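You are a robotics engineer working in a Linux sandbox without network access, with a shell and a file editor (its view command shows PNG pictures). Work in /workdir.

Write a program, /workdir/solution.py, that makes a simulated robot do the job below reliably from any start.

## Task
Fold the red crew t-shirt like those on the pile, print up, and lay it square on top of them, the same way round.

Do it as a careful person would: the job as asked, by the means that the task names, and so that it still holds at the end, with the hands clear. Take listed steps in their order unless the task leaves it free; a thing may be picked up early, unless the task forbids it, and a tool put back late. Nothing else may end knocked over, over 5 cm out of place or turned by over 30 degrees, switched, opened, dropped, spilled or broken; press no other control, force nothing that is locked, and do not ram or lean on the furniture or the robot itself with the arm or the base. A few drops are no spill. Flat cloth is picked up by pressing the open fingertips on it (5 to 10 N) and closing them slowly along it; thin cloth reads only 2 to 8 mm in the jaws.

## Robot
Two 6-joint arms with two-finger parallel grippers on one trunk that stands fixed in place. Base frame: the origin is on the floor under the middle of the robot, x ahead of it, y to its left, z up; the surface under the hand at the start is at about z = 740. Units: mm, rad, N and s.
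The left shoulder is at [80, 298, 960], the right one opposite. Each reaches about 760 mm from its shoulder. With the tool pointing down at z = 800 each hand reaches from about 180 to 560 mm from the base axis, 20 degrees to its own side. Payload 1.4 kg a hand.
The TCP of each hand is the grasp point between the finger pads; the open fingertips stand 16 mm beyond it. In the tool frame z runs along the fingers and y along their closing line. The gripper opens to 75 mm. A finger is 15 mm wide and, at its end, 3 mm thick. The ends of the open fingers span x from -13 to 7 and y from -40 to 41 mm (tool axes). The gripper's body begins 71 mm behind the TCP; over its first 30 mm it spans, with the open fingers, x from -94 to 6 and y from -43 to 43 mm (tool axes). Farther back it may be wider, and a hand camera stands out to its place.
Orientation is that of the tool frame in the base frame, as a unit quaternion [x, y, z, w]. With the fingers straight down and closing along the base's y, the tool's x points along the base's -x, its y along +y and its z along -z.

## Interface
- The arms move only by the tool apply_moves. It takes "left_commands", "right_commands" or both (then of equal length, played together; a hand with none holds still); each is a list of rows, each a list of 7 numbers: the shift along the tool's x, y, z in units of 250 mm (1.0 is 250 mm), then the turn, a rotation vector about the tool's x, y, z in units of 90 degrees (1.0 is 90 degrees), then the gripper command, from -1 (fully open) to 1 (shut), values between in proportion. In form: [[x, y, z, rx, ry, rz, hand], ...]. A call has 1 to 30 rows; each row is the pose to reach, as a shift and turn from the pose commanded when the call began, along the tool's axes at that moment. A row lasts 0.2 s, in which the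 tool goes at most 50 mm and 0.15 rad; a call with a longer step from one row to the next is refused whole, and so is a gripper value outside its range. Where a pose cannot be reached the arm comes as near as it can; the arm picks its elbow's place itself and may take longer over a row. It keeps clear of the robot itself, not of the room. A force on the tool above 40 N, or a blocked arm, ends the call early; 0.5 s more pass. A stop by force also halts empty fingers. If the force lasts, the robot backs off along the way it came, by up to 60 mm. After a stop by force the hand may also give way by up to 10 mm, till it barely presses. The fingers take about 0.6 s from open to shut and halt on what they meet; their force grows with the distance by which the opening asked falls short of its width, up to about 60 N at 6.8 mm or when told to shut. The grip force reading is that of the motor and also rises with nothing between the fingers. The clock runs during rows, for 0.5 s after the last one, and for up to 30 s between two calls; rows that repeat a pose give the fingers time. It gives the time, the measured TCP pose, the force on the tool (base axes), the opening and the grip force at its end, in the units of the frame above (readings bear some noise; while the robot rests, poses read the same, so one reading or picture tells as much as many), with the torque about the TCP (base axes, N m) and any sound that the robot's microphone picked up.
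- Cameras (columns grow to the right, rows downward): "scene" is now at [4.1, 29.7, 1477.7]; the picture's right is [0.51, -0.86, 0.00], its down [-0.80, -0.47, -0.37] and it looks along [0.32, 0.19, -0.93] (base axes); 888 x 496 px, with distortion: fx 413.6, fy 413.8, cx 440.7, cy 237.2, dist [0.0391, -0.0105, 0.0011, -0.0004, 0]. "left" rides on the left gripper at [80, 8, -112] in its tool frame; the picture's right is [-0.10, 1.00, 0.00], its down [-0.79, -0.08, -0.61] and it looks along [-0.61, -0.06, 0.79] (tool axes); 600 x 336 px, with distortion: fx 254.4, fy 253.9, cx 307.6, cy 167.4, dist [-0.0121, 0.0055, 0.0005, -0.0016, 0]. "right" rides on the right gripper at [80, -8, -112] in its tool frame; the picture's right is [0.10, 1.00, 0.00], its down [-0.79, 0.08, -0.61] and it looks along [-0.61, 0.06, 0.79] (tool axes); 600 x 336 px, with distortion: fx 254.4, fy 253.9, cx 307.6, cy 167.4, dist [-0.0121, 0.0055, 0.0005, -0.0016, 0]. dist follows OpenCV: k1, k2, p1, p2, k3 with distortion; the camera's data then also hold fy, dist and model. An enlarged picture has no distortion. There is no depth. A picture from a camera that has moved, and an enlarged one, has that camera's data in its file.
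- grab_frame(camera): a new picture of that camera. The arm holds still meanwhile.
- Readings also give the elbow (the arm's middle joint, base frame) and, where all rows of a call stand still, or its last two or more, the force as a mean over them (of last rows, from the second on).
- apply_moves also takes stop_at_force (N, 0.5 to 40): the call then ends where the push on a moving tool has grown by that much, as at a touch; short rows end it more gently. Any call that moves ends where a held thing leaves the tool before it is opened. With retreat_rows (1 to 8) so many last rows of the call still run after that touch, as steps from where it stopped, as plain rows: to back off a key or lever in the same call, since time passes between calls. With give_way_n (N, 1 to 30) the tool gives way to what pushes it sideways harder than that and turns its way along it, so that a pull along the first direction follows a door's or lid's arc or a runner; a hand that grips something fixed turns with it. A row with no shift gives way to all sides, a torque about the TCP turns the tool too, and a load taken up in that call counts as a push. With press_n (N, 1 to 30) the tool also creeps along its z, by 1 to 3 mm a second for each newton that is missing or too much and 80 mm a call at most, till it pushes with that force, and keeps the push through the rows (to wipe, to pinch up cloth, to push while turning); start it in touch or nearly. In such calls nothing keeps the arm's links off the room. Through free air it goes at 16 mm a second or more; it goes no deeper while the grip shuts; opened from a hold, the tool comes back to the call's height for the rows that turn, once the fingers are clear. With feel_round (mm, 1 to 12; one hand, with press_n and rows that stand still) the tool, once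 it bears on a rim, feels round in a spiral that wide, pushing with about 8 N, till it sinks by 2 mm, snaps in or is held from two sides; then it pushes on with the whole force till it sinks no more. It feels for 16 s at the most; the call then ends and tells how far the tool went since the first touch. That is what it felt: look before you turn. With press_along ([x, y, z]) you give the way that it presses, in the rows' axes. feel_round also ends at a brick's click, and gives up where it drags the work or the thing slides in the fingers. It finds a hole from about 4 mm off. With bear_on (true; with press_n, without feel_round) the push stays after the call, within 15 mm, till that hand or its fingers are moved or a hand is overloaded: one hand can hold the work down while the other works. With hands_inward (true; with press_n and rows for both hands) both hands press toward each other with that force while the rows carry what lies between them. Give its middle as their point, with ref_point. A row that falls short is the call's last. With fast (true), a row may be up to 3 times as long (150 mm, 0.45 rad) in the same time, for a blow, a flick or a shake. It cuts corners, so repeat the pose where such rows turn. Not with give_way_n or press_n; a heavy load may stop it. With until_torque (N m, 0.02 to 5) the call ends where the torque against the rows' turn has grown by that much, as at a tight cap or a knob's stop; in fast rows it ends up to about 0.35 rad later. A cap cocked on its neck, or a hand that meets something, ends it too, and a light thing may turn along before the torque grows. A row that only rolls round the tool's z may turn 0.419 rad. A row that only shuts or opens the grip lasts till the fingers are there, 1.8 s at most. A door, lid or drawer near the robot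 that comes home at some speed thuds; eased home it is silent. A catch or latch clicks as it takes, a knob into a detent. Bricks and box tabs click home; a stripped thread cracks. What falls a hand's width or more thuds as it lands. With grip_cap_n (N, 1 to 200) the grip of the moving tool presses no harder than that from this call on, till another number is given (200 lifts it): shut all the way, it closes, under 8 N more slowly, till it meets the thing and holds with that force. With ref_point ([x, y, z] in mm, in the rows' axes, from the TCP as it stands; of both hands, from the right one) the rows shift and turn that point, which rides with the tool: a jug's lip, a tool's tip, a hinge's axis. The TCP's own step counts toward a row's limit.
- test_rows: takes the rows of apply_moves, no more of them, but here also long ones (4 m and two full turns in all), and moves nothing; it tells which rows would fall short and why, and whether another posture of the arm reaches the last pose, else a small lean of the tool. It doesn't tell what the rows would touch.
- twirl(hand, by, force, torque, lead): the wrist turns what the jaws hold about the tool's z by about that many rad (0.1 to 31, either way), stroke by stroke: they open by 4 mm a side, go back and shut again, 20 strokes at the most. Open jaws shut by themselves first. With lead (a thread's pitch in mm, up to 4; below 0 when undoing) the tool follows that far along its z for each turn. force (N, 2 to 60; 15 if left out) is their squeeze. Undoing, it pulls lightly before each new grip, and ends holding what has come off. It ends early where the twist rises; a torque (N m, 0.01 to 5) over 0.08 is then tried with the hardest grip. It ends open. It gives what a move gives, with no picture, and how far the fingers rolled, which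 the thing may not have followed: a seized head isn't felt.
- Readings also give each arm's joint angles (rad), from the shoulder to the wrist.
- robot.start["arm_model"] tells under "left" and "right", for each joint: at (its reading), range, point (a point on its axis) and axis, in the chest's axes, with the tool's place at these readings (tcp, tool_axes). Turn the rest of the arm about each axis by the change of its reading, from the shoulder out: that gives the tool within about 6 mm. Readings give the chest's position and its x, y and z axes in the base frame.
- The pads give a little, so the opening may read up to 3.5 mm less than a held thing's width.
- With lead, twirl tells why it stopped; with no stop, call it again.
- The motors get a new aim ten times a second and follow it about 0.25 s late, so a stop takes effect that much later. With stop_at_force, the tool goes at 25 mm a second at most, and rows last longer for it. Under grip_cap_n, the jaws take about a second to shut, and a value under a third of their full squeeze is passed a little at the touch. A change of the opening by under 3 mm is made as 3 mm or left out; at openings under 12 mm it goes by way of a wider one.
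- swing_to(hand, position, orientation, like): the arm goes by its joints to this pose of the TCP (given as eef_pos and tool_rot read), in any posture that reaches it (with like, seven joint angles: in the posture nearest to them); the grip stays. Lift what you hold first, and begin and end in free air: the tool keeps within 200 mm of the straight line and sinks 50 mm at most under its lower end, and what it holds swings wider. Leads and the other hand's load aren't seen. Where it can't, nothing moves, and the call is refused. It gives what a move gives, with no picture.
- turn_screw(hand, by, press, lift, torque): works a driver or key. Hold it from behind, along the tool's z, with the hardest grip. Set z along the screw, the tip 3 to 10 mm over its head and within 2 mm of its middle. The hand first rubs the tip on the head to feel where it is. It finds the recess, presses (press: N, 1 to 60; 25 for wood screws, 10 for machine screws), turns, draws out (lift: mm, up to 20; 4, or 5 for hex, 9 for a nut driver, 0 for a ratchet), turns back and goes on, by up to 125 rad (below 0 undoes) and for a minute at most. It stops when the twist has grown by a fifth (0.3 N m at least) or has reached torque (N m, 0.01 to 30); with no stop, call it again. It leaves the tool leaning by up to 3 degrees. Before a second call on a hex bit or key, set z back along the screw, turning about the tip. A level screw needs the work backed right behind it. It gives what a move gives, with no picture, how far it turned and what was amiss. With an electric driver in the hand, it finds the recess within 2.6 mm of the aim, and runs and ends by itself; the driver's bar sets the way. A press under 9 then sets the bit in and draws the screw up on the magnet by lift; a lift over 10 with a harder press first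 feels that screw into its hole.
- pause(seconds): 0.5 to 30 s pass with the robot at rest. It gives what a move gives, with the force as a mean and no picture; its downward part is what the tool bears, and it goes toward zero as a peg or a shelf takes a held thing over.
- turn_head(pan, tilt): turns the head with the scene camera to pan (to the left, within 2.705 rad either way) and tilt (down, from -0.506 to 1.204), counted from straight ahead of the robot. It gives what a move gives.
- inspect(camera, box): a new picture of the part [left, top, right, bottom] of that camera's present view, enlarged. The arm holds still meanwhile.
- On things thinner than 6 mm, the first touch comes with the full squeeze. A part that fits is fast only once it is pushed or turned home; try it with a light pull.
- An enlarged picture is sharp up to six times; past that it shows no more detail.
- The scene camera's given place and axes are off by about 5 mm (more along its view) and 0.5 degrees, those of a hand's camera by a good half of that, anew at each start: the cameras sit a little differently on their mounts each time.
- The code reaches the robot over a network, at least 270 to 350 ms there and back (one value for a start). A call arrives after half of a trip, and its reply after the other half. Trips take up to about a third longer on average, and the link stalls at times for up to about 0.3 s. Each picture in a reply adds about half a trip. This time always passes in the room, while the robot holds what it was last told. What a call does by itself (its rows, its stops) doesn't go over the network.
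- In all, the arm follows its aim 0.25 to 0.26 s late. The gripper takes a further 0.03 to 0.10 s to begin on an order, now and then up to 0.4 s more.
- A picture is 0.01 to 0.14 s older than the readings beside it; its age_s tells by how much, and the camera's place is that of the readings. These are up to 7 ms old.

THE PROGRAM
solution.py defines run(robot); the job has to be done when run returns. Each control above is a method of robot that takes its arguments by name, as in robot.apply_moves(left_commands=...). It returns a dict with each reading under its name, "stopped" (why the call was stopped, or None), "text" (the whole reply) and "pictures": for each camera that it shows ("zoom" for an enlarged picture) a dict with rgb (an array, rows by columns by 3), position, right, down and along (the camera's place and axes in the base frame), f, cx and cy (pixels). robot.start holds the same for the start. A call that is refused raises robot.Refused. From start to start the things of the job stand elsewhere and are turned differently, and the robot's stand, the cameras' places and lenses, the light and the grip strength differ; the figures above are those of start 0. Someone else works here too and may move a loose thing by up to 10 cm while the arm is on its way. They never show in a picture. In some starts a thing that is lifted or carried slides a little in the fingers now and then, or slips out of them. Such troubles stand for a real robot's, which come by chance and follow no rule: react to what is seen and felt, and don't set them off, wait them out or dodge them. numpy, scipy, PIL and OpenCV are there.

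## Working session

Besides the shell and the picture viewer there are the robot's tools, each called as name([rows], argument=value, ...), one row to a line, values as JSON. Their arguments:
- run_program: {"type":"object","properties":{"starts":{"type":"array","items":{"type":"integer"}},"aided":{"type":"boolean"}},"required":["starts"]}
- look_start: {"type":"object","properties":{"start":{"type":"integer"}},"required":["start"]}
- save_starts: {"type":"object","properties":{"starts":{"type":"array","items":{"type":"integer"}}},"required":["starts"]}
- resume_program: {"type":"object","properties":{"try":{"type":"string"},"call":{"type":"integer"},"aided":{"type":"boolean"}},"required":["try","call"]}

Start 0 reads:
time_s: 0.0
left_eef_pos: [285.9, 271.0, 1001.7]
left_tool_rot: [0.0, 1.0, -0.003, -0.001]
left_force: [0.1, -0.1, -0.4]
left_moment: [-0.02, 0.0, 0.03]
left_gripper_width: 74.9
left_gripper_force: 0.1
left_joint angles: [0.103, 0.0, 0.0, 1.74, 1.403, 1.564, 0.103]
left_elbow: [80.1, 298.1, 1223.8]
right_eef_pos: [271.5, -31.2, 964.6]
right_tool_rot: [-0.003, 1.0, -0.001, 0.001]
right_force: [-0.3, -0.2, 0.1]
right_moment: [-0.02, 0.01, 0.02]
right_gripper_width: 74.9
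right_gripper_force: 0.1
right_joint angles: [0.813, 0.384, 0.0, 1.426, 1.332, 1.573, 0.808]
right_elbow: [142.1, -214.0, 1205.0]
chest position: [-0.2, 0.1, 960.1]
chest axes: [[1.0, -0.0004, 0.0], [0.0004, 1.0, 0.0], [0.0, 0.0, 1.0]]
head pan, tilt: [0.536, 1.187]
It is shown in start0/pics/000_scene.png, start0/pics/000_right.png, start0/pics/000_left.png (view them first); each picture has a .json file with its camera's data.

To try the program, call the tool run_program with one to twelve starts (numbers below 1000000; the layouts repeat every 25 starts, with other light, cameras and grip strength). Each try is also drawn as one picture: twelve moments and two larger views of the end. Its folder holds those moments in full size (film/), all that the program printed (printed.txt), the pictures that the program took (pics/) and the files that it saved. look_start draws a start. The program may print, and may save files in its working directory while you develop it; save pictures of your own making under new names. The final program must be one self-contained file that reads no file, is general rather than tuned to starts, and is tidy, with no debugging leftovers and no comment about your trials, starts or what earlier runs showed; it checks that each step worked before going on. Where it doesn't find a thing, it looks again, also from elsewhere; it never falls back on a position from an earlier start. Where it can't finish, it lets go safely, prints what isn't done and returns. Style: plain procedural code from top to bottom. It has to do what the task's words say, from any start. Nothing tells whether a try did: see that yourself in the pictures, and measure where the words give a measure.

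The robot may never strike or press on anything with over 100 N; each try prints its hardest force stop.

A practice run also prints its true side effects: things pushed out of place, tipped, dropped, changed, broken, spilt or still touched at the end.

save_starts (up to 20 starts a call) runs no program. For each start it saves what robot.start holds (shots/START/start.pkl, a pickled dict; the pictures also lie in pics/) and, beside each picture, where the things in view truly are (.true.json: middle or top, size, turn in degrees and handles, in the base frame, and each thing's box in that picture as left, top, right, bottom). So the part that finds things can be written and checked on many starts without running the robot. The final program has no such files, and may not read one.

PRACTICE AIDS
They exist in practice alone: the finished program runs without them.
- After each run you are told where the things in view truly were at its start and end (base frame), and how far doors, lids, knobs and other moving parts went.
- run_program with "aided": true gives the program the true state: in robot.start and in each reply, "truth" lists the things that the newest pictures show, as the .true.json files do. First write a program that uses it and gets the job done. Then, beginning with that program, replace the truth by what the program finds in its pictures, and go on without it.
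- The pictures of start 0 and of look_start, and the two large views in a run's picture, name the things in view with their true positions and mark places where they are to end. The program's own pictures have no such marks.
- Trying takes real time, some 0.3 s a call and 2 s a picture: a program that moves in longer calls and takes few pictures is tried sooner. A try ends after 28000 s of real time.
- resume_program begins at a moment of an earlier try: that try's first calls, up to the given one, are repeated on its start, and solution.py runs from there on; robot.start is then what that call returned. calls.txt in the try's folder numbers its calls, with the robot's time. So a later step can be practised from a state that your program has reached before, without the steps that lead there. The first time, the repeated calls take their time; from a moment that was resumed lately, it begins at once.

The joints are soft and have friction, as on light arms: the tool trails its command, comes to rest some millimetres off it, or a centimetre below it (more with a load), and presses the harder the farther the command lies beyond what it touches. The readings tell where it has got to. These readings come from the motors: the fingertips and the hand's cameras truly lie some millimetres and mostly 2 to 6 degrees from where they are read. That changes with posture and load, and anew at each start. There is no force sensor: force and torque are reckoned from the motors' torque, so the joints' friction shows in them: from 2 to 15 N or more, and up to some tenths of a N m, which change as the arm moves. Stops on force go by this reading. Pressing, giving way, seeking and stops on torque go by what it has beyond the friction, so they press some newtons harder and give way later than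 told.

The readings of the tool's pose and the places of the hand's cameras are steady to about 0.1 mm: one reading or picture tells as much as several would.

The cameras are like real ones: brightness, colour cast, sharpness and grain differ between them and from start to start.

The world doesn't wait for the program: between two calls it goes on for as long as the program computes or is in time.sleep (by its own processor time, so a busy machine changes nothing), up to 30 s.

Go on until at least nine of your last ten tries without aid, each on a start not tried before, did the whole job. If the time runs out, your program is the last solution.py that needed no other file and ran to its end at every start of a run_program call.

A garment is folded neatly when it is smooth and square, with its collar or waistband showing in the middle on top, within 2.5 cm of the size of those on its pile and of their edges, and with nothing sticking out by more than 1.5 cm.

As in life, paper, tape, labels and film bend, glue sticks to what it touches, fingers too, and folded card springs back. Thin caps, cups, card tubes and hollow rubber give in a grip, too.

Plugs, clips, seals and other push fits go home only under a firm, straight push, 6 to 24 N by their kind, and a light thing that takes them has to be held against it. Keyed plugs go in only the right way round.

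```bash
cd /workdir; ls -laR . | head -50; cat start0/pics/*.json; nproc; free -g; python3 -c "import cv2, scipy, numpy; print(cv2.__version__, scipy.__version__, numpy.__version__)"
```

```text
.:
total 16
drwxr-xr-x  4 agent agent 4096 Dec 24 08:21 .
drwxr-xr-x 22 root  root  4096 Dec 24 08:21 ..
drwxr-xr-x  2 agent agent 4096 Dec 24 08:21 pics
drwxr-xr-x  3 agent agent 4096 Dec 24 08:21 start0

./pics:
total 8
drwxr-xr-x 2 agent agent 4096 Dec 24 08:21 .
drwxr-xr-x 4 agent agent 4096 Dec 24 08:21 ..

./start0:
total 12
drwxr-xr-x 3 agent agent 4096 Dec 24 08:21 .
drwxr-xr-x 4 agent agent 4096 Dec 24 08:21 ..
drwxr-xr-x 2 agent agent 4096 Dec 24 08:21 pics

./start0/pics:
total 1128
drwxr-xr-x 2 agent agent   4096 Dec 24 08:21 .
drwxr-xr-x 3 agent agent   4096 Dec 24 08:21 ..
-rw-r--r-- 1 agent agent    275 Jan  1  1970 000_left.json
-rw-r--r-- 1 agent agent 235807 Jan  1  1970 000_left.png
-rw-r--r-- 1 agent agent    276 Jan  1  1970 000_right.json
-rw-r--r-- 1 agent agent 241757 Jan  1  1970 000_right.png
-rw-r--r-- 1 agent agent    272 Jan  1  1970 000_scene.json
-rw-r--r-- 1 agent agent 650702 Jan  1  1970 000_scene.png
{"position": [206.2, 280.4, 1113.6], "right": [0.0983, 0.9952, -0.008], "down": [0.7891, -0.073, 0.6099], "along": [0.6063, -0.0663, -0.7924], "f": 254.4, "cx": 307.6, "cy": 167.4, "fy": 253.9, "dist": [-0.0121, 0.0055, 0.0005, -0.0016, 0], "model": "radial", "age_s": 0.031}{"position": [190.0, -39.7, 1076.7], "right": [-0.1018, 0.9948, -0.0034], "down": [0.7868, 0.0827, 0.6117], "along": [0.6087, 0.0597, -0.7912], "f": 254.4, "cx": 307.6, "cy": 167.4, "fy": 253.9, "dist": [-0.0121, 0.0055, 0.0005, -0.0016, 0], "model": "radial", "age_s": 0.052}{"position": [4.1, 29.7, 1477.7], "right": [0.5095, -0.8605, 0.0], "down": [-0.7978, -0.4724, -0.3747], "along":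 [0.3224, 0.1909, -0.9271], "f": 413.6, "cx": 440.7, "cy": 237.2, "fy": 413.8, "dist": [0.0391, -0.0105, 0.0011, -0.0004, 0], "model": "radial", "age_s": 0.033}2
               total        used        free      shared  buff/cache   available
Mem:               3           0           3           0           0           3
Swap:              0           0           0
4.12.0 1.16.1 2.3.5
```

View /workdir/start0/pics/000_scene.png

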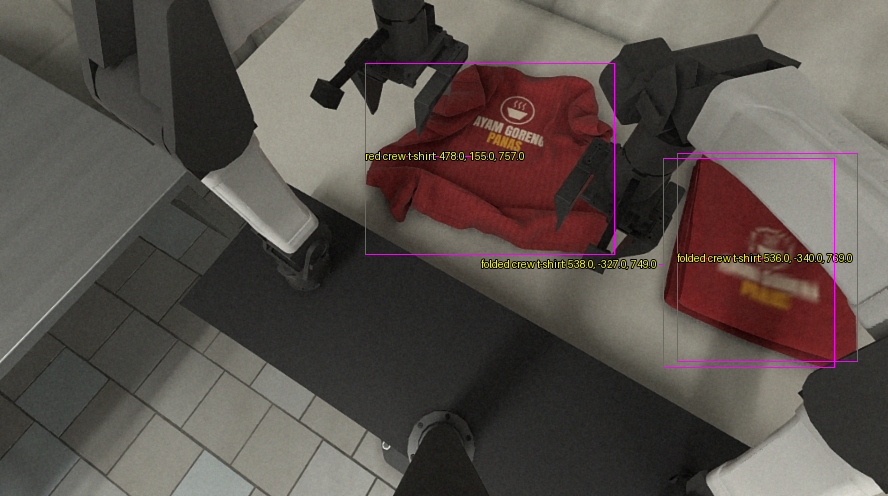

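View /workdir/start0/pics/000_right.png

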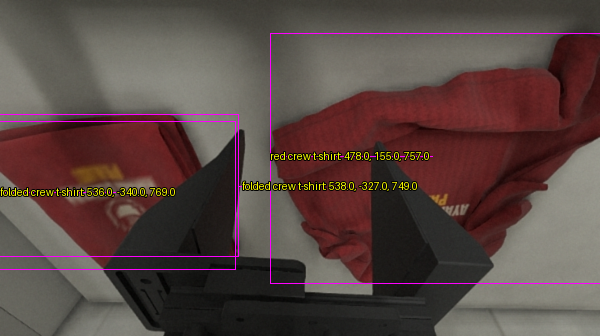

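View /workdir/start0/pics/000_left.png

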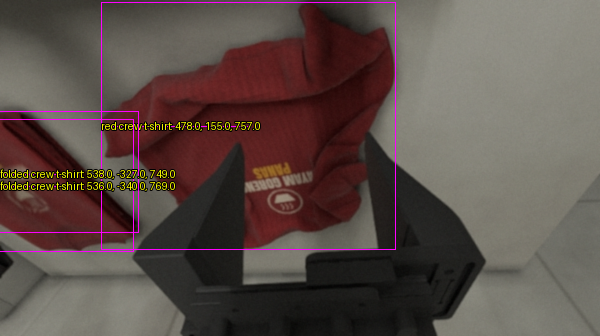

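save_starts(starts=[0,1,2,3,4,5,6,7,8,9,10,11,12,13,14,15,16,17,18,19])

```text
shots/0: start.pkl, pics/000_scene.true.json, pics/000_right.true.json, pics/000_left.true.json
shots/1: start.pkl, pics/000_scene.true.json, pics/000_right.true.json, pics/000_left.true.json
shots/2: start.pkl, pics/000_scene.true.json, pics/000_right.true.json, pics/000_left.true.json
shots/3: start.pkl, pics/000_scene.true.json, pics/000_right.true.json, pics/000_left.true.json
shots/4: start.pkl, pics/000_scene.true.json, pics/000_right.true.json, pics/000_left.true.json
shots/5: start.pkl, pics/000_scene.true.json, pics/000_right.true.json, pics/000_left.true.json
shots/6: start.pkl, pics/000_scene.true.json, pics/000_right.true.json, pics/000_left.true.json
shots/7: start.pkl, pics/000_scene.true.json, pics/000_right.true.json, pics/000_left.true.json
shots/8: start.pkl, pics/000_scene.true.json, pics/000_right.true.json, pics/000_left.true.json
shots/9: start.pkl, pics/000_scene.true.json, pics/000_right.true.json, pics/000_left.true.json
shots/10: start.pkl, pics/000_scene.true.json, pics/000_right.true.json, pics/000_left.true.json
shots/11: start.pkl, pics/000_scene.true.json, pics/000_right.true.json, pics/000_left.true.json
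shots/12: start.pkl, pics/000_scene.true.json, pics/000_right.true.json, pics/000_left.true.json
shots/13: start.pkl, pics/000_scene.true.json, pics/000_right.true.json, pics/000_left.true.json
shots/14: start.pkl, pics/000_scene.true.json, pics/000_right.true.json, pics/000_left.true.json
shots/15: start.pkl, pics/000_scene.true.json, pics/000_right.true.json, pics/000_left.true.json
shots/16: start.pkl, pics/000_scene.true.json, pics/000_right.true.json, pics/000_left.true.json
shots/17: start.pkl, pics/000_scene.true.json, pics/000_right.true.json, pics/000_left.true.json
shots/18: start.pkl, pics/000_scene.true.json, pics/000_right.true.json, pics/000_left.true.json
shots/19: start.pkl, pics/000_scene.true.json, pics/000_right.true.json, pics/000_left.true.json
```

```bash
cd /workdir; ls -R shots/0; cat shots/0/pics/000_scene.true.json; echo; python3 -c "
import pickle
d=pickle.load(open('shots/0/start.pkl','rb'))
for k,v in d.items():
    if k=='pictures':
        for c,p in v.items(): print(c,{a:(b if a!='rgb' else b.shape) for a,b in p.items()})
    else: print(k,v)
"
python3 -c "
import cv2,numpy as np
for j in range(0,20,6):
    ims=[cv2.imread(f'shots/{i}/pics/000_scene.png') if i<20 else np.zeros((496,888,3),np.uint8) for i in range(j,j+6)]
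    print([im.shape for im in ims])
    cv2.imwrite(f'/tmp/m{j}.png',np.vstack([np.hstack(ims[k:k+2]) for k in (0,2,4)]))
"
```

```text
shots/0:
pics
start.pkl

shots/0/pics:
000_left.json
000_left.png
000_left.true.json
000_right.json
000_right.png
000_right.true.json
000_scene.json
000_scene.png
000_scene.true.json
{"time_s": 0.0, "things": [{"name": "red crew t-shirt", "centre": [478.0, 155.0, 757.0], "corners": [[365.0, -91.0, 749.0], [689.0, 52.0, 754.0], [595.0, 341.0, 746.0], [270.0, 361.0, 746.0]], "top_z": 803.0, "own_corners": [[236.0, 265.0, 742.0], [375.0, -86.0, 742.0], [610.0, -15.0, 766.0], [487.0, 338.0, 753.0]], "lies_open": 0.45, "neck": [653.0, 185.0, 742.0], "box": [365, 63, 614, 254]}, {"name": "folded crew t-shirt", "centre": [536.0, -340.0, 769.0], "size": [286.0, 372.0, 20.0], "yaw": -80.0, "tilt": 0, "foot_top_z": [760.0, 779.0], "box": [677, 153, 857, 361]}, {"name": "folded crew t-shirt", "centre": [538.0, -327.0, 749.0], "size": [286.0, 372.0, 20.0], "yaw": -83.0, "tilt": 0, "foot_top_z": [736.0, 762.0], "box": [663, 158, 834, 367]}]}
stopped None
text time_s: 0.0
left_eef_pos: [285.9, 271.0, 1001.7]
left_tool_rot: [0.0, 1.0, -0.003, -0.001]
left_force: [0.1, -0.1, -0.4]
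left_moment: [-0.02, 0.0, 0.03]
left_gripper_width: 74.9
left_gripper_force: 0.1
left_joint angles: [0.103, 0.0, 0.0, 1.74, 1.403, 1.564, 0.103]
left_elbow: [80.1, 298.1, 1223.8]
right_eef_pos: [271.5, -31.2, 964.6]
right_tool_rot: [-0.003, 1.0, -0.001, 0.001]
right_force: [-0.3, -0.2, 0.1]
right_moment: [-0.02, 0.01, 0.02]
right_gripper_width: 74.9
right_gripper_force: 0.1
right_joint angles: [0.813, 0.384, 0.0, 1.426, 1.332, 1.573, 0.808]
right_elbow: [142.1, -214.0, 1205.0]
chest position: [-0.2, 0.1, 960.1]
chest axes: [[1.0, -0.0004, 0.0], [0.0004, 1.0, 0.0], [0.0, 0.0, 1.0]]
head pan, tilt: [0.536, 1.187]
time_s 0.0
left_eef_pos [285.9, 271.0, 1001.7]
left_tool_rot [0.0, 1.0, -0.003, -0.001]
left_force [0.1, -0.1, -0.4]
left_moment [-0.02, 0.0, 0.03]
left_gripper_width 74.9
left_gripper_force 0.1
left_joint angles [0.103, 0.0, 0.0, 1.74, 1.403, 1.564, 0.103]
left_elbow [80.1, 298.1, 1223.8]
right_eef_pos [271.5, -31.2, 964.6]
right_tool_rot [-0.003, 1.0, -0.001, 0.001]
right_force [-0.3, -0.2, 0.1]
right_moment [-0.02, 0.01, 0.02]
right_gripper_width 74.9
right_gripper_force 0.1
right_joint angles [0.813, 0.384, 0.0, 1.426, 1.332, 1.573, 0.808]
right_elbow [142.1, -214.0, 1205.0]
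chest position [-0.2, 0.1, 960.1]
chest axes [[1.0, -0.0004, 0.0], [0.0004, 1.0, 0.0], [0.0, 0.0, 1.0]]
head pan, tilt [0.536, 1.187]
scene {'position': array([   4.1,   29.7, 1477.7]), 'right': array([ 0.5095, -0.8605,  0.    ]), 'down': array([-0.7978, -0.4724, -0.3747]), 'along': array([ 0.3224,  0.1909, -0.9271]), 'f': 413.6, 'cx': 440.7, 'cy': 237.2, 'fy': 413.8, 'dist': array([ 0.0391, -0.0105,  0.0011, -0.0004,  0.    ]), 'model': 'radial', 'age_s': 0.033, 'rgb': (496, 888, 3)}
right {'position': array([ 190. ,  -39.7, 1076.7]), 'right': array([-0.1018,  0.9948, -0.0034]), 'down': array([0.7868, 0.0827, 0.6117]), 'along': array([ 0.6087,  0.0597, -0.7912]), 'f': 254.4, 'cx': 307.6, 'cy': 167.4, 'fy': 253.9, 'dist': array([-0.0121,  0.0055,  0.0005, -0.0016,  0.    ]), 'model': 'radial', 'age_s': 0.052, 'rgb': (336, 600, 3)}
left {'position': array([ 206.2,  280.4, 1113.6]), 'right': array([ 0.0983,  0.9952, -0.008 ]), 'down': array([ 0.7891, -0.073 ,  0.6099]), 'along': array([ 0.6063, -0.0663, -0.7924]), 'f': 254.4, 'cx': 307.6, 'cy': 167.4, 'fy': 253.9, 'dist': array([-0.0121,  0.0055,  0.0005, -0.0016,  0.    ]), 'model': 'radial', 'age_s': 0.031, 'rgb': (336, 600, 3)}
arm_model {'left': {'at': [0.10263, 0.00035, 0.0, 1.7394, 1.40324, 1.56399, 0.10228], 'range': [[-2.58309, 3.01942], [-1.53589, 2.05949], [0.0, 0.0], [0.03491, 3.05433], [-1.53589, 1.53589], [0.03491, 3.10669], [-2.05949, 2.05949]], 'point': [[60.0, 300.0, -40.9], [79.9, 297.9, 0.0], [79.9, 297.9, 0.0], [80.0, 297.9, 264.0], [330.3, 272.1, 281.9], [369.5, 268.1, 207.9], [330.1, 271.9, 172.6]], 'axis': [[0.0, 0.0, -1.0], [0.1024, 0.9947, 0.0], [0.0, 0.0, 0.0], [0.1024, 0.9947, 0.0], [0.1024, 0.9947, 0.0], [0.9947, -0.1024, -0.0015], [0.0022, 0.0067, 1.0]], 'slides': [False, False, False, False, False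, False, False], 'tcp': [285.8, 271.1, 41.7], 'tool_axes': [[-1.0, 0.0003, 0.0022], [0.0002, 1.0, -0.0067], [-0.0022, -0.0067, -1.0]]}, 'right': {'at': [0.81263, 0.38415, 0.0, 1.42611, 1.33204, 1.57324, 0.80774], 'range': [[-2.58309, 3.01942], [-1.53589, 2.05949], [0.0, 0.0], [0.03491, 3.05433], [-1.53589, 1.53589], [0.03491, 3.10669], [-2.05949, 2.05949]], 'point': [[60.0, -300.0, -40.9], [73.7, -285.5, 0.0], [73.7, -285.5, 0.0], [141.8, -213.6, 244.8], [315.2, -30.5, 244.9], [342.4, -1.8, 170.9], [315.2, -30.6, 135.6]], 'axis': [[0.0, 0.0, 1.0], [-0.7261, 0.6876, 0.0], [0.0, 0.0, 0.0], [-0.7261, 0.6876, 0.0], [-0.7261, 0.6876, 0.0], [-0.6876, -0.7261, 0.0008], [0.0012, -0.0022, -1.0]], 'slides': [False, False, False, False, False, False, False], 'tcp': [271.4, -31.1, 4.6], 'tool_axes': [[-1.0, -0.0048, -0.0012], [-0.0048, 1.0, -0.0022], [0.0012, -0.0022, -1.0]]}}
[(496, 888, 3), (496, 888, 3), (496, 888, 3), (496, 888, 3), (496, 888, 3), (496, 888, 3)]
[(496, 888, 3), (496, 888, 3), (496, 888, 3), (496, 888, 3), (496, 888, 3), (496, 888, 3)]
[(496, 888, 3), (496, 888, 3), (496, 888, 3), (496, 888, 3), (496, 888, 3), (496, 888, 3)]
[(496, 888, 3), (496, 888, 3), (496, 888, 3), (496, 888, 3), (496, 888, 3), (496, 888, 3)]
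```

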